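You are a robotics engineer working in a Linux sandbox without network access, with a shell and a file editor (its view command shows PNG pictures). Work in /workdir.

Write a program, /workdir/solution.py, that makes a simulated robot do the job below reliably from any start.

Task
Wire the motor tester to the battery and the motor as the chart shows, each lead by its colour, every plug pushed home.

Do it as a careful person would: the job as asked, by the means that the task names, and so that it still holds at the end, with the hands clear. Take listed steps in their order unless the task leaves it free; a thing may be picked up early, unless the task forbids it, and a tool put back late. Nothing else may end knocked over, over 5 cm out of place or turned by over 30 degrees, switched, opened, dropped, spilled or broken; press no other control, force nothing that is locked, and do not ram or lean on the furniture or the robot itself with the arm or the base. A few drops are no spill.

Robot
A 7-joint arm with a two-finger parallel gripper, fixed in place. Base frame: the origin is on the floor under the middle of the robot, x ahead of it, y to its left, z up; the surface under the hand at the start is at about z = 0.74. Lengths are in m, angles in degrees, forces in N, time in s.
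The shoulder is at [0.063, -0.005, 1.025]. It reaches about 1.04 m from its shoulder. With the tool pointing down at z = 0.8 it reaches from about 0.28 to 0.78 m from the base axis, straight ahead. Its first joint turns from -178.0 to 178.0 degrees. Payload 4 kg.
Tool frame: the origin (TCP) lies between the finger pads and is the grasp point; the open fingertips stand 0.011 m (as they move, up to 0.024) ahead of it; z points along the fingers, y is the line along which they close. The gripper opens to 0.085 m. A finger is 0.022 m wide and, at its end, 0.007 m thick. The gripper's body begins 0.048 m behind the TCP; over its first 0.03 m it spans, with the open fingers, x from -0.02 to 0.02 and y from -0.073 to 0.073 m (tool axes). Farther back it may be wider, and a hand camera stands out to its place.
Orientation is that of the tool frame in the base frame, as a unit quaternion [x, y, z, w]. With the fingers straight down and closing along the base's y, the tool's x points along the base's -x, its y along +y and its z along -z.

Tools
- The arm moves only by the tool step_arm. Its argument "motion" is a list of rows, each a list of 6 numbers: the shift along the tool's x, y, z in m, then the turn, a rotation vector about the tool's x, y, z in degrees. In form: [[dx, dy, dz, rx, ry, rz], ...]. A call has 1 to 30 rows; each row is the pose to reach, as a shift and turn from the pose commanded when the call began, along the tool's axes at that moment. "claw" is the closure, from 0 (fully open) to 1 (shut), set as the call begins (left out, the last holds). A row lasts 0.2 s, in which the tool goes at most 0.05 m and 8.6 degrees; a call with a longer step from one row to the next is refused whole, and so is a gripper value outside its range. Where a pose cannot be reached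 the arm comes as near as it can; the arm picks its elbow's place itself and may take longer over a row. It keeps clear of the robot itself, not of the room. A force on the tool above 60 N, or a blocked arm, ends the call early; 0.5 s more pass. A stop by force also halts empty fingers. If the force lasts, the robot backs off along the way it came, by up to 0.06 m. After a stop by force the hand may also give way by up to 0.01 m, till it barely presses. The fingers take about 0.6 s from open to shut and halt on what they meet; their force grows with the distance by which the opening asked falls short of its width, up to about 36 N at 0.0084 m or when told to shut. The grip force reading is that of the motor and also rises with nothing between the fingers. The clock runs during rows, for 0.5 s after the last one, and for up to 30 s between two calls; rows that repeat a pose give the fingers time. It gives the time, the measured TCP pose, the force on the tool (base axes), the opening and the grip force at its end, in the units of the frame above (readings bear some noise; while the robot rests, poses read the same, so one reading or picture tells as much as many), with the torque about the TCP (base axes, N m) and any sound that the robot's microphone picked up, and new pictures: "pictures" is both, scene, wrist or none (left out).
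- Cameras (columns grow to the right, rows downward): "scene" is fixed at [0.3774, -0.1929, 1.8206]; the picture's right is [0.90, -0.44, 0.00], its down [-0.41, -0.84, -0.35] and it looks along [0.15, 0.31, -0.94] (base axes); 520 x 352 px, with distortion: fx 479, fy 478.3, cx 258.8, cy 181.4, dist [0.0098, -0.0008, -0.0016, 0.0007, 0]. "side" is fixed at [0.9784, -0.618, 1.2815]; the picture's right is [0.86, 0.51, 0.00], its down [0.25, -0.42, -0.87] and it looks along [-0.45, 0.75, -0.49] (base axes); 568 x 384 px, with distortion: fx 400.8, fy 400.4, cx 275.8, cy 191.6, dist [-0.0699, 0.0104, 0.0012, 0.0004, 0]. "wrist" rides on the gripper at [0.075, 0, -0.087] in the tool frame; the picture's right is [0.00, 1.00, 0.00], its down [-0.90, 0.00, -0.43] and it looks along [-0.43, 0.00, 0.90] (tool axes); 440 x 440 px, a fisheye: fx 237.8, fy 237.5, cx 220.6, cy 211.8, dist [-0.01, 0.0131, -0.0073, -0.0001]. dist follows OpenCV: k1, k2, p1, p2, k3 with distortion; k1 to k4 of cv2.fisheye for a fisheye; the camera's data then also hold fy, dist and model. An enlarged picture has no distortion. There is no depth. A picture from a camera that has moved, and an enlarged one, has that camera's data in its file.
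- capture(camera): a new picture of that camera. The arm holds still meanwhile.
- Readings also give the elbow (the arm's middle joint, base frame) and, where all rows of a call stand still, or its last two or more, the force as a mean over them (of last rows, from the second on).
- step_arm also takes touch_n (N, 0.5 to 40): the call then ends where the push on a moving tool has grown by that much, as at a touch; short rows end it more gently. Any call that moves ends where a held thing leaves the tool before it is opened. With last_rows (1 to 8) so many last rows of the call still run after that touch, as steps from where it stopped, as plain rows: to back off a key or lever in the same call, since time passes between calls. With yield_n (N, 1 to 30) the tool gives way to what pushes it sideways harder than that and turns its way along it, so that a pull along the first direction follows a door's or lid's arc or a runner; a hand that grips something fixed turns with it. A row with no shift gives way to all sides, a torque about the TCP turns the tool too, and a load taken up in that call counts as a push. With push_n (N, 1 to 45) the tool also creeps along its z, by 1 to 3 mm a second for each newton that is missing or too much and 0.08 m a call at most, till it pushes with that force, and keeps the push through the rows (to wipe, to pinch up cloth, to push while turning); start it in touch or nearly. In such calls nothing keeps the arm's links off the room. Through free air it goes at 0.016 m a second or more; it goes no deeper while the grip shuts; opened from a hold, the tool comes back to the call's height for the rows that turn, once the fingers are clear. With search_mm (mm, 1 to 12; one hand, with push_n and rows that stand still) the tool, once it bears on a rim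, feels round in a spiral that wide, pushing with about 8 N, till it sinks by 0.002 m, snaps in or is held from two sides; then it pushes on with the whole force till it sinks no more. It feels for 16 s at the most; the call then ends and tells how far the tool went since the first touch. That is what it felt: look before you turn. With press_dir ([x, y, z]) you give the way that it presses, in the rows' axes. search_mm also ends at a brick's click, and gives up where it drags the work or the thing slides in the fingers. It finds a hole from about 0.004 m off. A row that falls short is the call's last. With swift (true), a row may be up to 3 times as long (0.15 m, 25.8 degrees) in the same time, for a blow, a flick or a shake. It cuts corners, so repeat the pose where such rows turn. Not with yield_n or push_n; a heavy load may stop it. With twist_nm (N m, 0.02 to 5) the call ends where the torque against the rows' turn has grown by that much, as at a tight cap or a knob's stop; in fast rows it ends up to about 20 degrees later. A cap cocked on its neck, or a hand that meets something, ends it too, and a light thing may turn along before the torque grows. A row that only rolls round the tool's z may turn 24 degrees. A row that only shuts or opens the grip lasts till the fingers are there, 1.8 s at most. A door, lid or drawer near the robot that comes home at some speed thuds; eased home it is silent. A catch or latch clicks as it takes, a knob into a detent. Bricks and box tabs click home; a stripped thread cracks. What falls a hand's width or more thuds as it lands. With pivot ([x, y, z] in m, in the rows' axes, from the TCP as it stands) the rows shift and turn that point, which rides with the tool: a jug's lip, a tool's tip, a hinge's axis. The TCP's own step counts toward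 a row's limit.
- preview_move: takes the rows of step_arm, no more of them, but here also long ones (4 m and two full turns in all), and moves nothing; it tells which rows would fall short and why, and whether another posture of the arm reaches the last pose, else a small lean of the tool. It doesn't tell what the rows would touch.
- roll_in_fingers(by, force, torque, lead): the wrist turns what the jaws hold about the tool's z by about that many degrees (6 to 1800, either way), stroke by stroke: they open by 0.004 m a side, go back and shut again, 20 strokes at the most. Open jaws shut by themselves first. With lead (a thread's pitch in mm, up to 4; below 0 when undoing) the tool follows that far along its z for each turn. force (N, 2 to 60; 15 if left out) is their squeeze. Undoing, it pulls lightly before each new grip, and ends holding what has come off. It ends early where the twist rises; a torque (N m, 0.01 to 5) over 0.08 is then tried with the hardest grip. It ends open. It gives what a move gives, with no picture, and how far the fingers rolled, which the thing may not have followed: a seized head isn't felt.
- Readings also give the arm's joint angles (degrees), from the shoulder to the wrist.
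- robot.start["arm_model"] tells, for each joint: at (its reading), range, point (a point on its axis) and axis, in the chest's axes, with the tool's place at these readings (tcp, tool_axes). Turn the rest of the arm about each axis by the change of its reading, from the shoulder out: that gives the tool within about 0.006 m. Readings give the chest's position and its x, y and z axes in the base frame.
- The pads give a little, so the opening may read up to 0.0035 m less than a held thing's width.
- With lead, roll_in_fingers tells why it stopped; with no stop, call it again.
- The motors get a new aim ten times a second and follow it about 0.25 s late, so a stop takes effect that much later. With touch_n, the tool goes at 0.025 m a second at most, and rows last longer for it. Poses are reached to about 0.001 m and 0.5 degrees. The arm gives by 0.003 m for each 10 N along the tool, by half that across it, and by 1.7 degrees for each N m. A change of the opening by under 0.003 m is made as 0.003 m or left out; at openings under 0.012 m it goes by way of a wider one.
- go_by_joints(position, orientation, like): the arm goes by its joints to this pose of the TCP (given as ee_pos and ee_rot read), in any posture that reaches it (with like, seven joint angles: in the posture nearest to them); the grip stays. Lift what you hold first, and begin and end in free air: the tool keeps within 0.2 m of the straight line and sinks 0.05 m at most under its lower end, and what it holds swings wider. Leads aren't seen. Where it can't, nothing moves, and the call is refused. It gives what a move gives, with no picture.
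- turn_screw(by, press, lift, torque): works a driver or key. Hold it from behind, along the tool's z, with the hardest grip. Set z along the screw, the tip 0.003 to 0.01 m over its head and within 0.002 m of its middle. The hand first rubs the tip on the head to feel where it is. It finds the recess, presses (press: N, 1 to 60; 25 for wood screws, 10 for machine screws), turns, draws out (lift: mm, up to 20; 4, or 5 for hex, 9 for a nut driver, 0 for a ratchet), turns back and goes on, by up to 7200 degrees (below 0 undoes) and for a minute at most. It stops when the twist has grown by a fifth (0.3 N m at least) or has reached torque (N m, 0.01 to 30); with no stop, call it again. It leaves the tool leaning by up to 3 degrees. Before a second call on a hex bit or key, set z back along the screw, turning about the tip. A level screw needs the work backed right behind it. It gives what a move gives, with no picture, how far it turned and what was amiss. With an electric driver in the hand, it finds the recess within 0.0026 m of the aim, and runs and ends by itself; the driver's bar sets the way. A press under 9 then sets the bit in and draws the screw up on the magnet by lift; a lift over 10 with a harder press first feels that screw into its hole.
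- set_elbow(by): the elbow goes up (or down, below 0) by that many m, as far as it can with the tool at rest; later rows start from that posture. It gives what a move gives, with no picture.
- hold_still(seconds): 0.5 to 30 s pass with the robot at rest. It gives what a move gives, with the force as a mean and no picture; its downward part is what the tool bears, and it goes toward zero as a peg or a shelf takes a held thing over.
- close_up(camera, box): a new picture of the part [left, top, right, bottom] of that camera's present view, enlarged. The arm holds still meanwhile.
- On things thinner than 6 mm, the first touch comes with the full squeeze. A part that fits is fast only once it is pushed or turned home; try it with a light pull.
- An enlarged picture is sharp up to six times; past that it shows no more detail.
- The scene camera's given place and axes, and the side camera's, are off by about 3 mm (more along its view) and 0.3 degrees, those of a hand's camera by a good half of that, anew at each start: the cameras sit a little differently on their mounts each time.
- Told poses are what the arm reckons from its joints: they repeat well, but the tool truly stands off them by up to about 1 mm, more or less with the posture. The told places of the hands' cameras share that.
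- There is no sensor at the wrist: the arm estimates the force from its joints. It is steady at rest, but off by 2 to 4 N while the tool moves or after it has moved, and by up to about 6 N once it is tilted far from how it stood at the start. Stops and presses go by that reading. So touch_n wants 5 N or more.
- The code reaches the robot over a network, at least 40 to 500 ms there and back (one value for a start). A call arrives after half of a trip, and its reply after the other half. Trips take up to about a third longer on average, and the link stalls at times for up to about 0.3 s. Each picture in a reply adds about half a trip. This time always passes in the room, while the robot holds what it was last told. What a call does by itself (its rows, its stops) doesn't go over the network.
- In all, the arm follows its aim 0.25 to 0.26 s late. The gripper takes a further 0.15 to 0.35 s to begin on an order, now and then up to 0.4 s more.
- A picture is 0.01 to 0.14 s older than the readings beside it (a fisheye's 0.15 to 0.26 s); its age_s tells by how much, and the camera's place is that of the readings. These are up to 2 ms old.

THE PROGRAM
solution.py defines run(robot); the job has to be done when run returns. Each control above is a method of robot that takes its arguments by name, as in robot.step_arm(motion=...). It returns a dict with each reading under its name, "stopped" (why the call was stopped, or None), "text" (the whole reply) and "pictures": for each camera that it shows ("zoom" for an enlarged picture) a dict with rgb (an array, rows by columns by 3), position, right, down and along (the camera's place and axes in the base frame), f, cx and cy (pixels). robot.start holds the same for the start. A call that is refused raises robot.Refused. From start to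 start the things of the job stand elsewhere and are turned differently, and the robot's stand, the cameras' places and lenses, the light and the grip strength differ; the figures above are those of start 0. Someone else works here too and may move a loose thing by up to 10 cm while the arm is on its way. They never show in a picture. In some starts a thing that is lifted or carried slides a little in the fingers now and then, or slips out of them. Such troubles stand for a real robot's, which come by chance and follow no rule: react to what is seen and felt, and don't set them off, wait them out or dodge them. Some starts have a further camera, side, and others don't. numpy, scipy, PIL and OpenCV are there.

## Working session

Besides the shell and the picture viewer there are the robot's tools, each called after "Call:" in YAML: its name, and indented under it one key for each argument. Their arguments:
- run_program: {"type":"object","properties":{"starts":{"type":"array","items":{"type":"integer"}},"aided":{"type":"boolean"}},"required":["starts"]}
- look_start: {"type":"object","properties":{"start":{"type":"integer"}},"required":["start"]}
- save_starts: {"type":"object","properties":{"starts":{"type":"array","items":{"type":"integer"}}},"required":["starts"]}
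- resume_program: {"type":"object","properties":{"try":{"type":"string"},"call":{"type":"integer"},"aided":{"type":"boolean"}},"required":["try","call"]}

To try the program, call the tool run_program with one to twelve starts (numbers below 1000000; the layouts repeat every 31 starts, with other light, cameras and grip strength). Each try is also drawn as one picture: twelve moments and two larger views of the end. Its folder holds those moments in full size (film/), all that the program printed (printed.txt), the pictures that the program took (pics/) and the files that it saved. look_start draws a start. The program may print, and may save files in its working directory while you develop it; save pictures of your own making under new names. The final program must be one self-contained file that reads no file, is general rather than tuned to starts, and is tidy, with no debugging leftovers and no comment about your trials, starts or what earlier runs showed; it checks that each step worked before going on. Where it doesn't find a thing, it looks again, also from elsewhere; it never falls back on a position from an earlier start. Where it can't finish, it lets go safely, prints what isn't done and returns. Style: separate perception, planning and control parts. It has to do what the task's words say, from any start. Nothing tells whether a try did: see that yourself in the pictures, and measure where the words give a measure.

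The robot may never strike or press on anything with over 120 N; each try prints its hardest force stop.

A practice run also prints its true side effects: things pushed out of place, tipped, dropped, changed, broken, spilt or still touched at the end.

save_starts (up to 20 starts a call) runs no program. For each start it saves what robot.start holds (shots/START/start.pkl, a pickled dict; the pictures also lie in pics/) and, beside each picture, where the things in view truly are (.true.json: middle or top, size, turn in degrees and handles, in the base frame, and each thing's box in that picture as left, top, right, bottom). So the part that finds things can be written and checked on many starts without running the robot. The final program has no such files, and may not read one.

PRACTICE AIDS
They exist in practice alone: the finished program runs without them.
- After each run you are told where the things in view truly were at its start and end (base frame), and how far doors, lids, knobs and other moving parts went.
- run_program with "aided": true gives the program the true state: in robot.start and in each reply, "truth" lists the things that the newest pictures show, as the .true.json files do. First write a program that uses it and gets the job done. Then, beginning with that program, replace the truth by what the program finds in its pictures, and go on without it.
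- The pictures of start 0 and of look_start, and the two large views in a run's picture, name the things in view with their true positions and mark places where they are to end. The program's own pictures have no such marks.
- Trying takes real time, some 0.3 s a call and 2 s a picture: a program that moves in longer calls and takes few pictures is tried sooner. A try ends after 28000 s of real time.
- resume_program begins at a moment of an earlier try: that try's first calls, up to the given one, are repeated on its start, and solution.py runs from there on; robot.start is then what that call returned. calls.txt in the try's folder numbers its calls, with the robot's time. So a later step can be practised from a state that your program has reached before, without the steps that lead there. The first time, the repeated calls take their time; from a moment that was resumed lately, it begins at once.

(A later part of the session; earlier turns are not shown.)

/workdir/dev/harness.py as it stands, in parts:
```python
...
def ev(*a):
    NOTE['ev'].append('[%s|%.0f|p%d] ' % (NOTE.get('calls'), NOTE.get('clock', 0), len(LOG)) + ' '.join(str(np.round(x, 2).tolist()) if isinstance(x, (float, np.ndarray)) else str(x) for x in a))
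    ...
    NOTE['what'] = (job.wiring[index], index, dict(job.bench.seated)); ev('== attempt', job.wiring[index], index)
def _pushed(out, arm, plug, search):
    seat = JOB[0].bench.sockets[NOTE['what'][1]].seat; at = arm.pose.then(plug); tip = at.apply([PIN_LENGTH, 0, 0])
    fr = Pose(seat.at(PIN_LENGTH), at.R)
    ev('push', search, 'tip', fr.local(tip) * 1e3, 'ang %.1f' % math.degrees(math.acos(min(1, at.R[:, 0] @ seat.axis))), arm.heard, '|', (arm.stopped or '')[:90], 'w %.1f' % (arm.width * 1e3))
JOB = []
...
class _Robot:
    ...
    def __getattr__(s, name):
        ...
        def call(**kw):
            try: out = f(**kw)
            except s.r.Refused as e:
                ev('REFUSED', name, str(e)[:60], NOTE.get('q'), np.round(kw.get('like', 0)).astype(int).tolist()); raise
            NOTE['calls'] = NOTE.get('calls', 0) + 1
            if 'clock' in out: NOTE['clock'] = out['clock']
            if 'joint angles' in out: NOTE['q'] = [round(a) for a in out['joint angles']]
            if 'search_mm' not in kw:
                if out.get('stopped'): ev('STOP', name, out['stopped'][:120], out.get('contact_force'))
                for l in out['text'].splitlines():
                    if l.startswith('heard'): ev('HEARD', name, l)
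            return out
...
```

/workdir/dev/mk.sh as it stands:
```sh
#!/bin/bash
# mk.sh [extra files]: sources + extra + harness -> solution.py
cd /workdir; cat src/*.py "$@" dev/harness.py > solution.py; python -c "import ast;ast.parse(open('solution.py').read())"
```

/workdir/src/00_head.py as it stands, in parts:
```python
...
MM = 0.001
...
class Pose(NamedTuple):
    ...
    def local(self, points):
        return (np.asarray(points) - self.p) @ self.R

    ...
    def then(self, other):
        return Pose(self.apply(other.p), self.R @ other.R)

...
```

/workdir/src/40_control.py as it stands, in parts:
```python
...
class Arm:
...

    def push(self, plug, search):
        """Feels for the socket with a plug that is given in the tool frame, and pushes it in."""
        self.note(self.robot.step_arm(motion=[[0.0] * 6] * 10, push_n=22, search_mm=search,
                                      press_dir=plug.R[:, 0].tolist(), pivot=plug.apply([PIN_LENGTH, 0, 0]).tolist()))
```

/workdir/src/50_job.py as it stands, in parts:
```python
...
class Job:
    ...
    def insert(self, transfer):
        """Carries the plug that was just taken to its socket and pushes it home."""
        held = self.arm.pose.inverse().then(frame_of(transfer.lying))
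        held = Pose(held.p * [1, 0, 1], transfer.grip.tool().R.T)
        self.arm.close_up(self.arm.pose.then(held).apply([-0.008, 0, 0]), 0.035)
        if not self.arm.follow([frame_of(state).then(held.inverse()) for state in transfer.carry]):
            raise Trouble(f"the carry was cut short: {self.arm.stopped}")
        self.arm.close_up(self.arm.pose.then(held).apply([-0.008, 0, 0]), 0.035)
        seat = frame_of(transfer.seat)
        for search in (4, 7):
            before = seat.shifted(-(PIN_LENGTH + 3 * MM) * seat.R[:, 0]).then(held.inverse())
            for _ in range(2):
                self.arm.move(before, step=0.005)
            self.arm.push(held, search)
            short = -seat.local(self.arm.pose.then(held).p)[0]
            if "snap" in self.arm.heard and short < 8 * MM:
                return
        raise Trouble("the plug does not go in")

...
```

Call:
run_program:
  starts: [0,19]

```text
start 0: the program ran to its end; ended at 708 s after 408 calls; force stops 0; side effects: none; picture: runs/014_start0/film.png
truly, at the start (base frame, m): black lead middle [0.402, 0.378, 0.743]; black plug middle [0.297, 0.506, 0.746], turned 66.0 degrees; black plug middle [0.506, 0.25, 0.746], turned 142.0 degrees; red lead middle [0.311, 0.317, 0.743]; red plug middle [0.2, 0.451, 0.746], turned -143.0 degrees; red plug middle [0.426, 0.185, 0.746], turned 46.0 degrees; blue lead middle [0.682, 0.088, 0.743]; blue plug middle [0.55, 0.166, 0.746], turned -128.0 degrees; blue plug middle [0.812, 0.009, 0.746], turned 64.0 degrees; yellow lead middle [0.629, 0.018, 0.743]; yellow plug middle [0.515, 0.119, 0.746], turned -133.0 degrees; yellow plug middle [0.744, -0.084, 0.746], turned -131.0 degrees; orange lead middle [0.769, -0.009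, 0.743]; orange plug middle [0.676, 0.113, 0.746], turned -109.0 degrees; orange plug middle [0.861, -0.131, 0.746], turned -148.0 degrees; wiring chart middle [0.734, 0.379, 0.873], turned -40.0 degrees
truly, at the end (base frame, m): black lead middle [0.482, 0.302, 0.81]; black plug middle [0.492, 0.39, 0.78], turned 30.0 degrees; black plug middle [0.537, 0.269, 0.774], turned -45.0 degrees; red lead middle [0.429, 0.353, 0.802]; red plug middle [0.412, 0.471, 0.78], turned -15.0 degrees; red plug middle [0.512, 0.294, 0.774], turned -46.0 degrees; blue lead middle [0.585, 0.123, 0.765]; blue plug middle [0.57, 0.236, 0.774], turned -158.0 degrees; blue plug middle [0.7, 0.106, 0.774], turned 0.0 degrees; yellow lead middle [0.607, 0.098, 0.768]; yellow plug middle [0.595, 0.211, 0.774], turned 169.0 degrees; yellow plug middle [0.725, 0.081, 0.774], turned -66.0 degrees; orange lead middle [0.637, 0.071, 0.769]; orange plug middle [0.619, 0.187, 0.774], turned 129.0 degrees; orange plug middle [0.75, 0.057, 0.774], turned 136.0 degrees; wiring chart middle [0.734, 0.379, 0.873], turned -40.0 degrees
seated 10 cpu 21

start 19: the program ran to its end; ended at 580 s after 410 calls; force stops 0; side effects: none; picture: runs/014_start19/film.png
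truly, at the start (base frame, m): black lead middle [0.301, 0.584, 0.743]; black plug middle [0.199, 0.714, 0.746], turned 65.0 degrees; black plug middle [0.403, 0.455, 0.746], turned 141.0 degrees; red lead middle [0.213, 0.431, 0.743]; red plug middle [0.127, 0.584, 0.746], turned -153.0 degrees; red plug middle [0.302, 0.281, 0.746], turned 35.0 degrees; blue lead middle [0.551, 0.254, 0.743]; blue plug middle [0.417, 0.329, 0.746], turned 65.0 degrees; blue plug middle [0.687, 0.184, 0.746], turned -32.0 degrees; yellow lead middle [0.644, 0.206, 0.743]; yellow plug middle [0.55, 0.327, 0.746], turned -142.0 degrees; yellow plug middle [0.738, 0.086, 0.746], turned -149.0 degrees; orange lead middle [0.538, 0.085, 0.743]; orange plug middle [0.404, 0.158, 0.746], turned 61.0 degrees; orange plug middle [0.67, 0.008, 0.746], turned -123.0 degrees
truly, at the end (base frame, m): black lead middle [0.41, 0.447, 0.799]; black plug middle [0.421, 0.532, 0.78], turned 26.0 degrees; black plug middle [0.466, 0.411, 0.774], turned 28.0 degrees; red lead middle [0.359, 0.494, 0.803]; red plug middle [0.341, 0.612, 0.78], turned -15.0 degrees; red plug middle [0.441, 0.436, 0.774], turned 18.0 degrees; blue lead middle [0.515, 0.262, 0.769]; blue plug middle [0.499, 0.377, 0.774], turned -45.0 degrees; blue plug middle [0.629, 0.247, 0.774], turned -45.0 degrees; yellow lead middle [0.535, 0.247, 0.767]; yellow plug middle [0.524, 0.353, 0.774], turned -46.0 degrees; yellow plug middle [0.654, 0.223, 0.774], turned -45.0 degrees; orange lead middle [0.562, 0.213, 0.77]; orange plug middle [0.549, 0.328, 0.774], turned -158.0 degrees; orange plug middle [0.679, 0.198, 0.774], turned -4.0 degrees
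seated 10 cpu 20
```

```bash
cd /workdir; cp -r src /workdir/tmp/src_v1; cut -c1-190 runs/014_start19/ev.txt
```

```text
[57|90|p20] views {'tester': 2, 'battery': 4, 'motor': 2}
[57|90|p20] calib [0.0, 0.08, 0.22, -0.12, -0.0, 0.23, -0.04] [-0.02, 0.26, 0.63]
[64|101|p22] wiring rkrkbyobyo
[71|112|p26] == attempt yellow 5
[77|115|p30] found ([371, -47, 6] h-7 p0 m0.87) ([74, -11, 6] h174 p0 m0.85) 1
[77|115|p30] pick None
[77|115|p30] drag [74, -11, 6]
[82|126|p30] down at [123, -21, 24] err [-0.27, 0.03, -0.29]
[86|133|p30] dragged to [152, -141, 69]
[86|133|p30] == attempt yellow 5
[93|139|p34] found ([94, -133, 6] h179 p0 m0.91) ([365, -43, 6] h6 p0 m0.86) 1
[100|151|p36] inspect ([94, -133, 6] h178 p0 m0.90)
[103|156|p36] down at [99, -134, 26] err [0.11, -0.65, 0.1]
[104|157|p36] pick tilt 10 open 20 sink 4.7 cost 0 turn -88 end 0 roll 0 w 11.5 [20, 46, -2, 97, -12, 42, 121]
[113|170|p38] push 4 tip [-0.07, -0.71, 0.74] ang 1.6 heard: snap | stopped in row 10: it sank and bears again, or is held from two sides; the commanded pose  w 11.5
[115|173|p38] == attempt yellow 8
[122|178|p42] found ([267, -80, 6] h14 p0 m0.96) 1
[122|178|p42] pick None
[122|178|p42] drag [267, -80, 6]
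[127|190|p42] down at [140, -104, 24] err [-0.09, 0.49, -0.73]
[131|196|p42] dragged to [80, -134, 69]
[131|196|p42] == attempt yellow 8
[138|204|p46] found ([208, -119, 6] h21 p0 m0.67) 1
[138|204|p46] pick None
[138|204|p46] drag [208, -119, 6]
[143|213|p46] down at [51, -124, 24] err [0.55, 0.03, -0.32]
[147|219|p46] dragged to [-9, -94, 71]
[147|219|p46] == attempt yellow 8
[154|224|p50] found ([148, -132, 6] h11 p0 m0.92) 1
[161|236|p52] inspect ([148, -132, 6] h11 p0 m0.88)
[164|241|p52] down at [143, -133, 26] err [0.73, -0.39, 0.1]
[165|242|p52] pick tilt 10 open 20 sink 4.7 cost 26 turn 79 end -0 roll 0 w 11.5 [24, 43, -6, 103, 24, 31, -82]
[174|256|p54] push 4 tip [-0.41, -0.66, 0.65] ang 2.2 heard: snap | stopped in row 10: it sank and bears again, or is held from two sides; the commanded pose  w 11.5
[176|259|p54] == attempt blue 4
[183|264|p58] found ([226, -83, 6] h59 p0 m0.96) ([-28, -115, 6] h141 p0 m0.95) 1
[190|272|p60] inspect ([-27, -115, 6] h142 p0 m0.94)
[193|277|p60] down at [-23, -118, 26] err [-0.09, 0.81, 0.06]
[194|278|p60] pick tilt 10 open 20 sink 4.7 cost 0 turn -52 end 0 roll 0 w 11.5 [24, 44, -19, 107, 10, 26, 51]
[202|290|p62] push 4 tip [-0.81, -0.73, 0.7] ang 1.8 heard: snap | stopped in row 10: it sank and bears again, or is held from two sides; the commanded pose  w 11.5
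[204|293|p62] == attempt blue 7
[211|298|p66] found ([225, -82, 6] h26 p0 m0.95) 1
[218|308|p68] inspect ([225, -82, 6] h26 p0 m0.92)
[221|312|p68] down at [221, -85, 26] err [0.27, 0.43, -0.19]
[222|314|p68] pick tilt 10 open 20 sink 4.7 cost 16 turn 64 end -0 roll 0 w 11.5 [27, 49, 11, 89, -3, 35, -37]
[230|326|p70] push 4 tip [-0.11, -0.51, 0.62] ang 1.1 heard: snap | stopped in row 10: it sank and bears again, or is held from two sides; the commanded pose  w 11.5
[232|328|p70] == attempt orange 6
[239|333|p74] found ([378, -152, 6] h16 p0 m0.95) ([91, -232, 6] h-165 p0 m0.95) 1
[246|345|p76] inspect ([91, -232, 6] h-165 p0 m0.91)
[249|350|p76] down at [96, -231, 26] err [-0.16, 0.29, -0.08]
[250|351|p76] pick tilt 10 open 20 sink 4.7 cost 0 turn -105 end 0 roll 0 w 11.5 [11, 40, -9, 112, -3, 35, 135]
[259|365|p78] push 4 tip [-0.81, -0.63, 0.61] ang 1.3 heard: snap | stopped in row 10: it sank and bears again, or is held from two sides; the commanded pose  w 11.5
[261|368|p78] == attempt orange 9
[268|373|p82] found ([296, -151, 6] h-1 p0 m0.96) 1
[275|384|p84] inspect ([297, -151, 6] h-1 p0 m0.90)
[278|388|p84] down at [291, -151, 26] err [0.31, -0.88, -0.03]
[279|389|p84] pick tilt 10 open 20 sink 4.7 cost 6 turn 91 end -0 roll 0 w 11.5 [22, 48, 16, 91, -6, 36, -52]
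[288|403|p86] push 4 tip [-4.02, -0.68, -0.02] ang 1.5  | stopped in row 10: it sank and bears again, or is held from two sides; the commanded pose  w 11.5
[291|409|p86] push 7 tip [-0.11, -0.78, 0.04] ang 1.0 heard: snap | stopped in row 10: it sank and bears again, or is held from two sides; the commanded pose  w 11.5
[293|412|p86] == attempt red 2
[300|418|p90] found ([-405, -129, 6] h165 p0 m0.99) ([-74, -217, 6] h-15 p0 m0.98) 1
[307|431|p92] inspect ([-75, -217, 6] h-15 p0 m0.93)
[310|435|p92] down at [-80, -216, 26] err [0.52, 0.06, 0.53]
[311|436|p92] pick tilt 10 open 20 sink 4.7 cost 3 turn 105 end 0 roll 0 w 11.5 [43, 40, -20, 116, 37, 36, -151]
[320|450|p94] push 4 tip [0.43, -0.42, 0.4] ang 1.2 heard: snap | stopped in row 10: it sank and bears again, or is held from two sides; the commanded pose  w 11.5
[322|453|p94] == attempt black 3
[329|459|p98] found ([-446, 14, 6] h173 p0 m0.90) ([-127, -23, 6] h-7 p0 m0.78) 1
[336|471|p100] inspect ([-127, -23, 6] h-7 p0 m0.85)
[339|476|p100] down at [-132, -23, 26] err [-0.63, 0.08, -0.16]
[340|477|p100] pick tilt 10 open 20 sink 4.7 cost 3 turn 97 end 0 roll 0 w 11.5 [60, 55, 3, 74, 8, 55, -115]
[349|490|p102] push 4 tip [-0.14, -0.61, 0.3] ang 1.5 heard: snap | stopped in row 10: it sank and bears again, or is held from two sides; the commanded pose  w 11.5
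[351|493|p102] == attempt black 1
[358|498|p106] found ([-298, -39, 6] h156 p0 m0.94) 1
[365|510|p108] inspect ([-298, -38, 6] h157 p0 m0.80)
[368|516|p108] down at [-284, -44, 25] err [-0.38, -0.15, 0.2]
[369|517|p108] pick tilt 45 open 20 sink 4.7 cost 1 turn 53 end 120 roll 0 w 12.0 [25, 62, -40, 103, -64, 8, 134]
[378|531|p110] push 4 tip [0.39, 0.24, 1.16] ang 1.1 heard: snap | stopped in row 10: it sank and bears again, or is held from two sides; the commanded pose  w 11.5
[380|533|p110] == attempt red 0
[387|543|p114] found ([-353, -133, 6] h-179 p0 m0.99) 1
[394|556|p116] inspect ([-353, -133, 6] h-178 p0 m0.91)
[397|561|p116] down at [-339, -132, 25] err [0.26, 0.38, 0.11]
[398|562|p116] pick tilt 45 open 20 sink 4.7 cost 2 turn 28 end 120 roll 0 w 11.5 [38, 58, -26, 102, -53, 30, 134]
[407|576|p118] push 4 tip [-0.51, 0.33, 0.5] ang 0.9 heard: snap | stopped in row 10: it sank and bears again, or is held from two sides; the commanded pose  w 11.5
```

View /workdir/runs/014_start19/film.png

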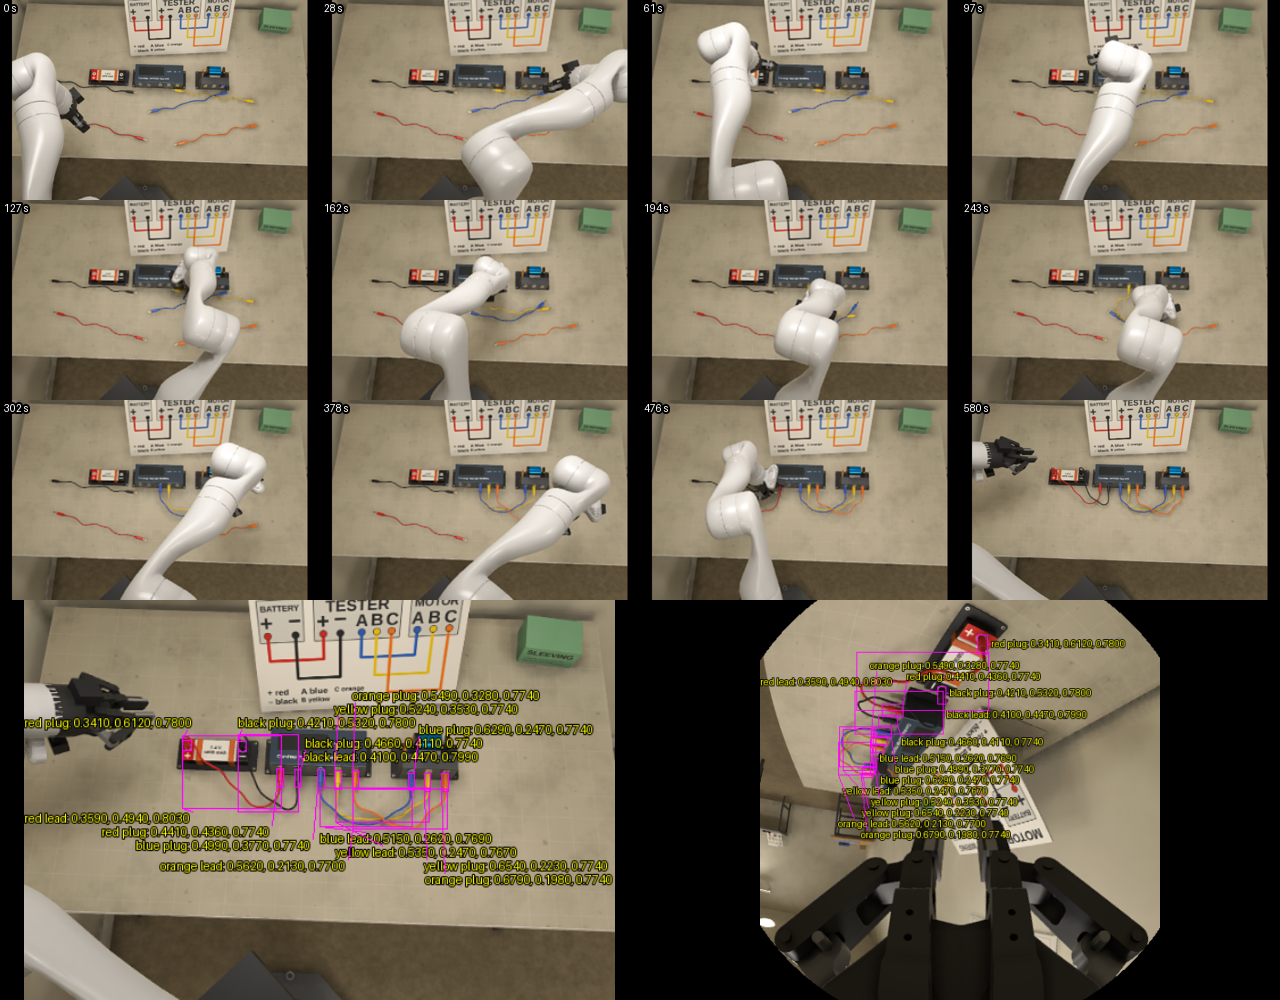

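```bash
cd /workdir && ls runs/014_start19 runs/014_start19/film | head -40; grep -v "found\|down at\|inspect" runs/014_start0/ev.txt | cut -c1-110 | grep -v "^.*== attempt" | head -50
```

```text
runs/014_start19:
calls.txt
ev.txt
film
film.png
log.pkl
pics
printed.txt
solution.py

runs/014_start19/film:
00_0s.png
01_28s.png
02_61s.png
03_97s.png
04_127s.png
05_162s.png
06_194s.png
07_243s.png
08_302s.png
09_378s.png
10_476s.png
11_580s.png
[45|91|p12] views {'tester': 2, 'battery': 4, 'motor': 2}
[45|91|p12] calib [0.0, -0.03, -0.01, 0.0, 0.03, 0.03, 0.03] [-1.53, -0.97, 0.71]
[49|100|p13] wiring rkrkbyobyo
[73|142|p23] pick tilt 10 open 20 sink 4.7 cost 4 turn -106 end 0 roll 0 w 11.6 [9, 52, -8, 81, -1, 54, 136]
[82|158|p25] push 4 tip [-0.49, -0.64, 0.05] ang 0.9 heard: snap | stopped in row 10: it sank and bears again,
[91|167|p29] pick None
[91|167|p29] drag [226, -53, 6]
[100|190|p29] dragged to [125, -186, 69]
[118|219|p35] pick tilt 10 open 20 sink 4.7 cost 10 turn 68 end -0 roll 0 w 11.6 [9, 43, 8, 103, -1, 25, -26]
[126|234|p37] push 4 tip [-0.08, -0.66, 0.69] ang 1.2 heard: snap | stopped in row 10: it sank and bears again
[135|242|p41] pick None
[135|242|p41] drag [163, -32, 6]
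[144|265|p41] dragged to [282, -191, 70]
[162|294|p47] pick tilt 10 open 20 sink 4.7 cost 17 turn -46 end 0 roll 0 w 11.6 [-9, 53, -3, 79, -18, 51, 109
[170|308|p49] push 4 tip [-1.12, -0.61, 1.44] ang 1.1 heard: snap | stopped in row 10: it sank and bears again
[190|338|p55] pick tilt 10 open 16 sink 4.7 cost 18 turn 88 end -0 roll 0 w 12.0 [5, 54, 12, 76, -5, 43, -38]
[199|354|p57] push 4 tip [0.2, -0.32, 0.71] ang 1.1 heard: snap | stopped in row 10: it sank and bears again, 
[219|384|p63] pick tilt 10 open 20 sink 4.7 cost 2 turn -93 end 0 roll 0 w 11.6 [4, 47, -7, 94, -4, 46, 131]
[228|400|p65] push 4 tip [-1.42, -0.58, 0.32] ang 1.1 heard: snap | stopped in row 10: it sank and bears again
[248|431|p71] pick tilt 10 open 20 sink 4.7 cost 7 turn 86 end -0 roll 0 w 11.6 [8, 53, 13, 78, -5, 42, -38]
[257|448|p73] push 4 tip [0.03, -0.23, 1.39] ang 2.2 heard: snap | stopped in row 10: it sank and bears again,
[277|479|p79] pick tilt 10 open 20 sink 4.7 cost 2 turn 95 end 0 roll 0 w 11.6 [37, 38, 2, 116, 21, 26, -104]
[286|495|p81] push 4 tip [0.22, -0.38, 0.35] ang 1.1 heard: snap | stopped in row 10: it sank and bears again,
[295|504|p85] pick None
[295|504|p85] drag [-60, -46, 6]
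[304|527|p85] dragged to [-144, -127, 70]
[311|536|p89] pick None
[311|536|p89] drag [-93, -78, 6]
[320|559|p89] dragged to [-112, -191, 70]
[338|586|p95] pick tilt 10 open 20 sink 4.7 cost 0 turn 49 end -0 roll 0 w 11.6 [6, 41, -31, 122, 66, 28, -94]
[346|600|p97] push 4 tip [-0.09, -0.45, 0.69] ang 0.7 heard: snap | stopped in row 10: it sank and bears again
[366|633|p103] pick tilt 45 open 20 sink 4.7 cost 1 turn 46 end 120 roll 0 w 11.6 [12, 55, -24, 110, -56, 32, 
[375|650|p105] push 4 tip [-0.73, 0.18, 0.21] ang 1.1 heard: snap | stopped in row 10: it sank and bears again
[395|686|p111] pick tilt 45 open 20 sink 4.7 cost 2 turn 46 end 120 roll 0 w 11.6 [-8, 69, -55, 122, 32, 10, 6
[404|703|p113] push 4 tip [-1.44, 0.58, 1.26] ang 1.7 heard: snap | stopped in row 10: it sank and bears again
```

```bash
cd /workdir && python - <<'E'
s=open('src/50_job.py').read()
s=s.replace('''            self.arm.push(held, search)
            short = -seat.local(self.arm.pose.then(held).p)[0]
            if "snap" in self.arm.heard and short < 8 * MM:
                return
''','''            for feel in (dict(search_mm=search), {}):
                self.arm.push(held, **feel)
                short = -seat.local(self.arm.pose.then(held).p)[0]
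                if "snap" in self.arm.heard and short < 8 * MM:
                    return
                if short > 12 * MM:
                    break
''')
open('src/50_job.py','w').write(s)
s=open('src/40_control.py').read()
s=s.replace("def push(self, plug, search):","def push(self, plug, **options):").replace("push_n=22, search_mm=search,\n","push_n=22, **options,\n")
open('src/40_control.py','w').write(s)
s=open('dev/harness.py').read()
s=s.replace("def _pushed(out, arm, plug, search):","def _pushed(out, arm, plug, search_mm=0):").replace("ev('push', search,","ev('push', search_mm,").replace("(arm.stopped or '')[:90]","(arm.stopped or '')[18:60]").replace("if 'search_mm' not in kw:","if 'push_n' not in kw:")
open('dev/harness.py','w').write(s)
E
cat > dev/sum.py <<'E'
"""python -m dev.sum RUN [start]: unusual events"""
import sys,glob,re
for d in sorted(glob.glob('/workdir/runs/%03d_start%s'%(int(sys.argv[1]),sys.argv[2] if len(sys.argv)>2 else '*')),key=lambda d:int(d.split('start')[-1])):
    L=open(d+'/ev.txt').read().splitlines();what='';out=[]
    for l in L:
        if '== attempt' in l: what=l.split('attempt')[1];continue
        odd=any(k in l for k in ('TROUBLE','STOP','HEARD','REFUSED','Error','File','ODD')) or ('push' in l and 'snap' not in l)
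        if 'push' in l and 'tip' in l:
            t=eval(re.search(r'tip (\[.*?\])',l).group(1));odd|=max(map(abs,t))>2.2
        if 'inspect' in l and float(l.split(' m')[-1][:4])<0.7: odd=True
        if odd: out.append('   %s %s'%(what,l[:170]))
    print(d.split('/')[-1],'attempts',sum('== attempt' in l for l in L),'drags',sum('] drag ' in l for l in L),'snaps',sum('snap' in l for l in L));print('\n'.join(out[:int(sys.argv[3]) if len(sys.argv)>3 else 8])) if out else 0
E
dev/mk.sh
```

```text
(no output)
```

Call:
run_program:
  starts: [1,2,3,4,5,6,7,8,9,10]

```text
start 1: the program ran to its end; ended at 737 s after 432 calls; force stops 0; side effects: none; picture: runs/015_start1/film.png
truly, at the start (base frame, m): black lead middle [0.262, 0.449, 0.743]; black plug middle [0.147, 0.568, 0.746], turned 71.0 degrees; black plug middle [0.376, 0.33, 0.746], turned 147.0 degrees; red lead middle [0.2, 0.314, 0.743]; red plug middle [0.079, 0.44, 0.746], turned -138.0 degrees; red plug middle [0.325, 0.191, 0.746], turned 49.0 degrees; blue lead middle [0.597, 0.13, 0.746]; blue plug middle [0.497, 0.245, 0.746], turned -133.0 degrees; blue plug middle [0.704, 0.022, 0.746], turned 48.0 degrees; yellow lead middle [0.547, 0.188, 0.744]; yellow plug middle [0.426, 0.281, 0.746], turned -112.0 degrees; yellow plug middle [0.669, 0.098, 0.746], turned 4.0 degrees; orange lead middle [0.416, 0.198, 0.743]; orange plug middle [0.276, 0.258, 0.746], turned 66.0 degrees; orange plug middle [0.555, 0.134, 0.746], turned -118.0 degrees
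truly, at the end (base frame, m): black lead middle [0.372, 0.411, 0.824]; black plug middle [0.386, 0.496, 0.78], turned -152.0 degrees; black plug middle [0.431, 0.375, 0.774], turned -52.0 degrees; red lead middle [0.323, 0.458, 0.801]; red plug middle [0.305, 0.577, 0.78], turned -16.0 degrees; red plug middle [0.406, 0.4, 0.774], turned -112.0 degrees; blue lead middle [0.483, 0.23, 0.764]; blue plug middle [0.464, 0.342, 0.774], turned -78.0 degrees; blue plug middle [0.594, 0.212, 0.774], turned -45.0 degrees; yellow lead middle [0.504, 0.209, 0.761]; yellow plug middle [0.489, 0.317, 0.774], turned 129.0 degrees; yellow plug middle [0.619, 0.187, 0.774], turned -41.0 degrees; orange lead middle [0.528, 0.18, 0.768]; orange plug middle [0.513, 0.293, 0.774], turned 132.0 degrees; orange plug middle [0.643, 0.163, 0.774], turned 136.0 degrees
seated 10 cpu 22

start 2: the program ran to its end; ended at 536 s after 365 calls; force stops 0; side effects: none; picture: runs/015_start2/film.png
truly, at the start (base frame, m): black lead middle [0.29, 0.532, 0.743]; black plug middle [0.204, 0.673, 0.746], turned 58.0 degrees; black plug middle [0.376, 0.392, 0.746], turned 135.0 degrees; red lead middle [0.258, 0.319, 0.743]; red plug middle [0.146, 0.453, 0.746], turned -142.0 degrees; red plug middle [0.374, 0.187, 0.746], turned 46.0 degrees; blue lead middle [0.654, 0.195, 0.743]; blue plug middle [0.53, 0.285, 0.746], turned -127.0 degrees; blue plug middle [0.781, 0.109, 0.746], turned 55.0 degrees; yellow lead middle [0.406, 0.186, 0.743]; yellow plug middle [0.307, 0.303, 0.746], turned -140.0 degrees; yellow plug middle [0.505, 0.07, 0.746], turned -138.0 degrees; orange lead middle [0.369, 0.137, 0.743]; orange plug middle [0.257, 0.241, 0.746], turned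 46.0 degrees; orange plug middle [0.478, 0.029, 0.746], turned -138.0 degrees; wiring chart middle [0.572, 0.637, 0.873], turned -52.0 degrees
truly, at the end (base frame, m): black lead middle [0.404, 0.443, 0.807]; black plug middle [0.421, 0.532, 0.78], turned -16.0 degrees; black plug middle [0.466, 0.411, 0.774], turned -16.0 degrees; red lead middle [0.359, 0.493, 0.806]; red plug middle [0.341, 0.612, 0.78], turned -15.0 degrees; red plug middle [0.441, 0.435, 0.774], turned 126.0 degrees; blue lead middle [0.515, 0.265, 0.764]; blue plug middle [0.499, 0.378, 0.774], turned 94.0 degrees; blue plug middle [0.629, 0.248, 0.774], turned -44.0 degrees; yellow lead middle [0.538, 0.24, 0.766]; yellow plug middle [0.524, 0.353, 0.774], turned -169.0 degrees; yellow plug middle [0.654, 0.223, 0.774], turned 1.0 degrees; orange lead middle [0.563, 0.213, 0.768]; orange plug middle [0.549, 0.328, 0.774], turned -65.0 degrees; orange plug middle [0.679, 0.198, 0.774], turned 40.0 degrees; wiring chart middle [0.572, 0.637, 0.873], turned -52.0 degrees
seated 10 cpu 17

start 3: the program ran to its end; ended at 810 s after 526 calls; force stops 0; side effects: none; picture: runs/015_start3/film.png
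truly, at the start (base frame, m): black lead middle [0.32, 0.588, 0.743]; black plug middle [0.244, 0.734, 0.746], turned 48.0 degrees; black plug middle [0.418, 0.454, 0.746], turned -163.0 degrees; red lead middle [0.211, 0.433, 0.743]; red plug middle [0.115, 0.579, 0.746], turned -149.0 degrees; red plug middle [0.312, 0.29, 0.746], turned 39.0 degrees; blue lead middle [0.475, 0.176, 0.743]; blue plug middle [0.395, 0.307, 0.746], turned -149.0 degrees; blue plug middle [0.559, 0.048, 0.746], turned 33.0 degrees; yellow lead middle [0.69, 0.17, 0.743]; yellow plug middle [0.591, 0.286, 0.746], turned -140.0 degrees; yellow plug middle [0.79, 0.054, 0.746], turned -139.0 degrees; orange lead middle [0.486, 0.095, 0.743]; orange plug middle [0.397, 0.221, 0.746], turned 108.0 degrees; orange plug middle [0.597, -0.01, 0.746], turned 84.0 degrees
truly, at the end (base frame, m): black lead middle [0.402, 0.485, 0.796]; black plug middle [0.465, 0.411, 0.774], turned 136.0 degrees; black plug middle [0.421, 0.532, 0.78], turned -154.0 degrees; red lead middle [0.359, 0.494, 0.802]; red plug middle [0.341, 0.612, 0.78], turned -15.0 degrees; red plug middle [0.441, 0.436, 0.774], turned -82.0 degrees; blue lead middle [0.514, 0.265, 0.767]; blue plug middle [0.499, 0.378, 0.774], turned 8.0 degrees; blue plug middle [0.629, 0.248, 0.774], turned -115.0 degrees; yellow lead middle [0.538, 0.24, 0.765]; yellow plug middle [0.524, 0.353, 0.774], turned 80.0 degrees; yellow plug middle [0.654, 0.223, 0.774], turned -37.0 degrees; orange lead middle [0.561, 0.211, 0.768]; orange plug middle [0.549, 0.328, 0.774], turned 149.0 degrees; orange plug middle [0.679, 0.198, 0.774], turned 96.0 degrees; wiring chart middle [0.613, 0.552, 0.873], turned -42.0 degrees
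The black lead to the battery: the fingers shut to 0.0 mm, which is not a cable.
seated 10 cpu 28

start 4: the program ran to its end; ended at 653 s after 386 calls; force stops 0; side effects: none; picture: runs/015_start4/film.png
truly, at the start (base frame, m): black lead middle [0.431, 0.499, 0.743]; black plug middle [0.323, 0.624, 0.746], turned 68.0 degrees; black plug middle [0.538, 0.374, 0.746], turned 144.0 degrees; red lead middle [0.347, 0.369, 0.743]; red plug middle [0.23, 0.499, 0.746], turned -140.0 degrees; red plug middle [0.468, 0.242, 0.746], turned 48.0 degrees; blue lead middle [0.705, 0.133, 0.743]; blue plug middle [0.597, 0.241, 0.746], turned -136.0 degrees; blue plug middle [0.817, 0.029, 0.746], turned 47.0 degrees; yellow lead middle [0.695, 0.1, 0.743]; yellow plug middle [0.588, 0.209, 0.746], turned -136.0 degrees; yellow plug middle [0.803, -0.008, 0.746], turned -135.0 degrees; orange lead middle [0.584, 0.089, 0.743]; orange plug middle [0.452, 0.167, 0.746], turned 59.0 degrees; orange plug middle [0.713, 0.007, 0.746], turned -125.0 degrees
truly, at the end (base frame, m): black lead middle [0.521, 0.408, 0.796]; black plug middle [0.528, 0.496, 0.78], turned 30.0 degrees; black plug middle [0.572, 0.375, 0.774], turned 135.0 degrees; red lead middle [0.464, 0.459, 0.803]; red plug middle [0.447, 0.577, 0.78], turned -16.0 degrees; red plug middle [0.547, 0.4, 0.774], turned -65.0 degrees; blue lead middle [0.641, 0.259, 0.809]; blue plug middle [0.605, 0.342, 0.774], turned 48.0 degrees; blue plug middle [0.735, 0.212, 0.774], turned -51.0 degrees; yellow lead middle [0.643, 0.205, 0.766]; yellow plug middle [0.63, 0.317, 0.774], turned 142.0 degrees; yellow plug middle [0.76, 0.187, 0.774], turned -11.0 degrees; orange lead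 middle [0.669, 0.178, 0.768]; orange plug middle [0.655, 0.293, 0.774], turned -122.0 degrees; orange plug middle [0.785, 0.163, 0.774], turned -8.0 degrees
seated 10 cpu 17

start 5: the program ran to its end; ended at 1223 s after 770 calls; force stops 0; side effects: none; picture: runs/015_start5/film.png
truly, at the start (base frame, m): black lead middle [0.361, 0.642, 0.763]; black plug middle [0.284, 0.788, 0.746], turned -144.0 degrees; black plug middle [0.432, 0.493, 0.746], turned -141.0 degrees; red lead middle [0.303, 0.57, 0.743]; red plug middle [0.21, 0.718, 0.746], turned -150.0 degrees; red plug middle [0.4, 0.425, 0.746], turned 38.0 degrees; blue lead middle [0.645, 0.281, 0.743]; blue plug middle [0.542, 0.394, 0.746], turned -138.0 degrees; blue plug middle [0.752, 0.171, 0.746], turned 44.0 degrees; yellow lead middle [0.46, 0.228, 0.743]; yellow plug middle [0.349, 0.333, 0.746], turned -150.0 degrees; yellow plug middle [0.562, 0.113, 0.746], turned 73.0 degrees; orange lead middle [0.499, 0.145, 0.743]; orange plug middle [0.405, 0.266, 0.746], turned 45.0 degrees; orange plug middle [0.589, 0.022, 0.746], turned -147.0 degrees
truly, at the end (base frame, m): black lead middle [0.364, 0.643, 0.764]; black plug middle [0.285, 0.788, 0.746], turned -63.0 degrees; black plug middle [0.431, 0.493, 0.746], turned -156.0 degrees; red lead middle [0.359, 0.566, 0.797]; red plug middle [0.34, 0.683, 0.782], turned 14.0 degrees; red plug middle [0.441, 0.506, 0.774], turned -132.0 degrees; blue lead middle [0.515, 0.335, 0.765]; blue plug middle [0.499, 0.448, 0.774], turned -94.0 degrees; blue plug middle [0.629, 0.318, 0.774], turned -21.0 degrees; yellow lead middle [0.539, 0.309, 0.767]; yellow plug middle [0.524, 0.423, 0.774], turned 163.0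 degrees; yellow plug middle [0.654, 0.293, 0.774], turned 151.0 degrees; orange lead middle [0.563, 0.284, 0.769]; orange plug middle [0.549, 0.399, 0.774], turned -99.0 degrees; orange plug middle [0.679, 0.269, 0.774], turned -29.0 degrees
The black lead to the tester: the fingers shut to 0.0 mm, which is not a cable.
The black lead to the tester: the fingers shut to 0.0 mm, which is not a cable.
The black lead to the tester: the fingers shut to 0.0 mm, which is not a cable.
The black lead to the tester: the arm finds no way there.
The black lead to the tester: the fingers shut to 0.0 mm, which is not a cable.
The black lead to the tester: the fingers shut to 0.0 mm, which is not a cable.
The black lead to the battery: the fingers shut to 0.0 mm, which is not a cable.
The black lead to the battery: the fingers shut to 0.0 mm, which is not a cable.
The black lead to the battery: the fingers shut to 0.0 mm, which is not a cable.
The black lead to the battery: the fingers shut to 0.0 mm, which is not a cable.
The black lead to the battery: the fingers shut to 0.0 mm, which is not a cable.
The black lead to the battery: the fingers shut to 0.0 mm, which is not a cable.
The red lead to the battery: the plug does not go in.
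seated 8 cpu 44

start 6: the program ran to its end; ended at 918 s after 650 calls; force stops 0; side effects: none; picture: runs/015_start6/film.png
truly, at the start (base frame, m): black lead middle [0.465, 0.445, 0.743]; black plug middle [0.33, 0.539, 0.746], turned 110.0 degrees; black plug middle [0.6, 0.35, 0.746], turned -149.0 degrees; red lead middle [0.295, 0.419, 0.743]; red plug middle [0.148, 0.514, 0.746], turned -125.0 degrees; red plug middle [0.445, 0.329, 0.746], turned 63.0 degrees; blue lead middle [0.714, 0.159, 0.743]; blue plug middle [0.596, 0.256, 0.746], turned -128.0 degrees; blue plug middle [0.836, 0.067, 0.746], turned 53.0 degrees; yellow lead middle [0.608, 0.25, 0.75]; yellow plug middle [0.485, 0.341, 0.746], turned 48.0 degrees; yellow plug middle [0.73, 0.159, 0.746], turned -126.0 degrees; orange lead middle [0.573, 0.259, 0.743]; orange plug middle [0.513, 0.4, 0.746], turned 24.0 degrees; orange plug middle [0.626, 0.115, 0.746], turned -163.0 degrees
truly, at the end (base frame, m): black lead middle [0.482, 0.386, 0.76]; black plug middle [0.534, 0.408, 0.774], turned 152.0 degrees; black plug middle [0.588, 0.348, 0.746], turned -108.0 degrees; red lead middle [0.432, 0.494, 0.802]; red plug middle [0.412, 0.612, 0.78], turned 16.0 degrees; red plug middle [0.512, 0.436, 0.774], turned 122.0 degrees; blue lead middle [0.6, 0.264, 0.771]; blue plug middle [0.7, 0.248, 0.774], turned -45.0 degrees; blue plug middle [0.57, 0.377, 0.774], turned 142.0 degrees; yellow lead middle [0.61, 0.238, 0.771]; yellow plug middle [0.595, 0.353, 0.774], turned -45.0 degrees; yellow plug middle [0.725, 0.223, 0.774], turned -45.0 degrees; orange lead middle [0.633, 0.212, 0.772]; orange plug middle [0.619, 0.328, 0.774], turned -45.0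 degrees; orange plug middle [0.749, 0.198, 0.774], turned -45.0 degrees; wiring chart middle [0.742, 0.579, 0.873], turned -42.0 degrees
The black lead to the battery: something is under the fingers.
The black lead to the battery: the arm finds no way there.
The black lead to the battery: the fingers shut to 0.0 mm, which is not a cable.
The black lead to the battery: the fingers shut to 0.0 mm, which is not a cable.
The black lead to the battery: the fingers shut to 0.0 mm, which is not a cable.
seated 9 cpu 35

start 7: the program ran to its end; ended at 663 s after 381 calls; force stops 0; side effects: none; picture: runs/015_start7/film.png
truly, at the start (base frame, m): black lead middle [0.38, 0.421, 0.743]; black plug middle [0.284, 0.555, 0.746], turned 63.0 degrees; black plug middle [0.476, 0.287, 0.746], turned 139.0 degrees; red lead middle [0.319, 0.347, 0.743]; red plug middle [0.208, 0.483, 0.746], turned -143.0 degrees; red plug middle [0.433, 0.215, 0.746], turned 45.0 degrees; blue lead middle [0.743, 0.109, 0.743]; blue plug middle [0.609, 0.182, 0.746], turned -171.0 degrees; blue plug middle [0.881, 0.042, 0.746], turned 69.0 degrees; yellow lead middle [0.741, 0.086, 0.744]; yellow plug middle [0.654, 0.212, 0.746], turned 29.0 degrees; yellow plug middle [0.828, -0.04, 0.746], turned -149.0 degrees; orange lead middle [0.553, 0.025, 0.743]; orange plug middle [0.423, 0.105, 0.746], turned 58.0 degrees; orange plug middle [0.68, -0.06, 0.746], turned -127.0 degrees
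truly, at the end (base frame, m): black lead middle [0.476, 0.372, 0.794]; black plug middle [0.492, 0.461, 0.78], turned -16.0 degrees; black plug middle [0.537, 0.34, 0.774], turned 137.0 degrees; red lead middle [0.428, 0.423, 0.805]; red plug middle [0.412, 0.542, 0.78], turned -15.0 degrees; red plug middle [0.512, 0.365, 0.774], turned -54.0 degrees; blue lead middle [0.585, 0.193, 0.761]; blue plug middle [0.57, 0.307, 0.774], turned 161.0 degrees; blue plug middle [0.7, 0.177, 0.774], turned 9.0 degrees; yellow lead middle [0.615, 0.168, 0.763]; yellow plug middle [0.595, 0.282, 0.774], turned -6.0 degrees; yellow plug middle [0.725, 0.152, 0.774], turned 146.0 degrees; orange lead middle [0.634, 0.143, 0.767]; orange plug middle [0.619, 0.257, 0.774], turned -75.0 degrees; orange plug middle [0.749, 0.127, 0.774], turned 139.0 degrees; wiring chart middle [0.677, 0.519, 0.873], turned -41.0 degrees
The red lead to the battery: the plug does not go in.
seated 10 cpu 16

start 8: the program ran to its end; ended at 889 s after 483 calls; force stops 0; side effects: none; picture: runs/015_start8/film.png
truly, at the start (base frame, m): black lead middle [0.479, 0.179, 0.743]; black plug middle [0.495, 0.343, 0.746], turned 157.0 degrees; black plug middle [0.464, 0.015, 0.746], turned 155.0 degrees; red lead middle [0.505, 0.101, 0.743]; red plug middle [0.503, 0.276, 0.746], turned 176.0 degrees; red plug middle [0.512, -0.074, 0.746], turned 7.0 degrees; blue lead middle [0.444, -0.327, 0.743]; blue plug middle [0.44, -0.174, 0.746], turned -179.0 degrees; blue plug middle [0.454, -0.48, 0.746], turned 3.0 degrees; yellow lead middle [0.517, -0.303, 0.744]; yellow plug middle [0.484, -0.154, 0.746], turned 18.0 degrees; yellow plug middle [0.558, -0.451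, 0.746], turned 162.0 degrees; orange lead middle [0.389, -0.218, 0.743]; orange plug middle [0.426, -0.069, 0.746], turned -15.0 degrees; orange plug middle [0.348, -0.365, 0.746], turned 161.0 degrees; wiring chart middle [0.759, -0.19, 0.873], turned -99.0 degrees
truly, at the end (base frame, m): black lead middle [0.498, 0.041, 0.805]; black plug middle [0.574, 0.078, 0.78], turned -61.0 degrees; black plug middle [0.52, -0.039, 0.774], turned -37.0 degrees; red lead middle [0.502, 0.086, 0.811]; red plug middle [0.574, 0.192, 0.78], turned 166.0 degrees; red plug middle [0.52, -0.004, 0.774], turned 162.0 degrees; blue lead middle [0.451, -0.176, 0.765]; blue plug middle [0.52, -0.086, 0.774], turned 77.0 degrees; blue plug middle [0.52, -0.27, 0.774], turned -95.0 degrees; yellow lead middle [0.451, -0.211, 0.765]; yellow plug middle [0.52, -0.121, 0.774], turned -148.0 degrees; yellow plug middle [0.52, -0.305, 0.774], turned -83.0 degrees; orange lead middle [0.449, -0.247, 0.768]; orange plug middle [0.52, -0.156, 0.774], turned 119.0 degrees; orange plug middle [0.52, -0.34, 0.774], turned -134.0 degrees
The yellow lead to the motor: the carry was cut short: stopped in row 6: the held thing left the tool; the commanded pose is now the measured one.
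seated 10 cpu 24

start 9: the program ran to its end; ended at 616 s after 398 calls; force stops 0; side effects: none; picture: runs/015_start9/film.png
truly, at the start (base frame, m): black lead middle [0.372, 0.519, 0.743]; black plug middle [0.247, 0.626, 0.746], turned 77.0 degrees; black plug middle [0.498, 0.412, 0.746], turned 153.0 degrees; red lead middle [0.354, 0.435, 0.743]; red plug middle [0.204, 0.526, 0.746], turned -124.0 degrees; red plug middle [0.506, 0.348, 0.746], turned 65.0 degrees; blue lead middle [0.717, 0.218, 0.743]; blue plug middle [0.61, 0.328, 0.746], turned -142.0 degrees; blue plug middle [0.827, 0.112, 0.746], turned 54.0 degrees; yellow lead middle [0.606, 0.239, 0.743]; yellow plug middle [0.469, 0.307, 0.746], turned -102.0 degrees; yellow plug middle [0.737, 0.163, 0.746], turned 43.0 degrees; orange lead middle [0.582, 0.086, 0.743]; orange plug middle [0.446, 0.157, 0.746], turned 62.0 degrees; orange plug middle [0.715, 0.012, 0.746], turned -122.0 degrees
truly, at the end (base frame, m): black lead middle [0.478, 0.443, 0.798]; black plug middle [0.492, 0.532, 0.78], turned -12.0 degrees; black plug middle [0.537, 0.411, 0.774], turned 19.0 degrees; red lead middle [0.429, 0.494, 0.803]; red plug middle [0.412, 0.612, 0.78], turned -16.0 degrees; red plug middle [0.512, 0.436, 0.774], turned 127.0 degrees; blue lead middle [0.585, 0.265, 0.765]; blue plug middle [0.57, 0.377, 0.774], turned -176.0 degrees; blue plug middle [0.7, 0.247, 0.774], turned -42.0 degrees; yellow lead middle [0.611, 0.237, 0.769]; yellow plug middle [0.595, 0.353, 0.774], turned -45.0 degrees; yellow plug middle [0.725, 0.223, 0.774], turned 176.0 degrees; orange lead middle [0.633, 0.213, 0.77]; orange plug middle [0.619, 0.328, 0.774], turned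 -169.0 degrees; orange plug middle [0.749, 0.198, 0.774], turned 9.0 degrees; wiring chart middle [0.695, 0.604, 0.873], turned -45.0 degrees
seated 10 cpu 18

start 10: the program ran to its end; ended at 705 s after 436 calls; force stops 0; side effects: none; picture: runs/015_start10/film.png
truly, at the start (base frame, m): black lead middle [0.288, 0.513, 0.743]; black plug middle [0.208, 0.657, 0.746], turned 58.0 degrees; black plug middle [0.367, 0.368, 0.746], turned 140.0 degrees; red lead middle [0.242, 0.578, 0.744]; red plug middle [0.127, 0.71, 0.746], turned -156.0 degrees; red plug middle [0.362, 0.45, 0.746], turned -158.0 degrees; blue lead middle [0.63, 0.181, 0.743]; blue plug middle [0.514, 0.28, 0.746], turned -129.0 degrees; blue plug middle [0.75, 0.085, 0.746], turned 50.0 degrees; yellow lead middle [0.419, 0.126, 0.743]; yellow plug middle [0.339, 0.256, 0.746], turned -149.0 degrees; yellow plug middle [0.5, -0.004, 0.746], turned -146.0 degrees; orange lead middle [0.549, 0.059, 0.743]; orange plug middle [0.429, 0.154, 0.746], turned 51.0 degrees; orange plug middle [0.666, -0.039, 0.746], turned -133.0 degrees
truly, at the end (base frame, m): black lead middle [0.38, 0.403, 0.798]; black plug middle [0.386, 0.496, 0.78], turned -15.0 degrees; black plug middle [0.43, 0.375, 0.774], turned 134.0 degrees; red lead middle [0.323, 0.459, 0.803]; red plug middle [0.305, 0.577, 0.78], turned -15.0 degrees; red plug middle [0.406, 0.4, 0.774], turned 147.0 degrees; blue lead middle [0.479, 0.229, 0.765]; blue plug middle [0.464, 0.342, 0.774], turned -179.0 degrees; blue plug middle [0.594, 0.212, 0.774], turned -41.0 degrees; yellow lead middle [0.502, 0.204, 0.769]; yellow plug middle [0.489, 0.317, 0.774], turned 180.0 degrees; yellow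 plug middle [0.619, 0.187, 0.774], turned -4.0 degrees; orange lead middle [0.528, 0.178, 0.767]; orange plug middle [0.513, 0.293, 0.774], turned 163.0 degrees; orange plug middle [0.643, 0.163, 0.774], turned 118.0 degrees
seated 10 cpu 21
```

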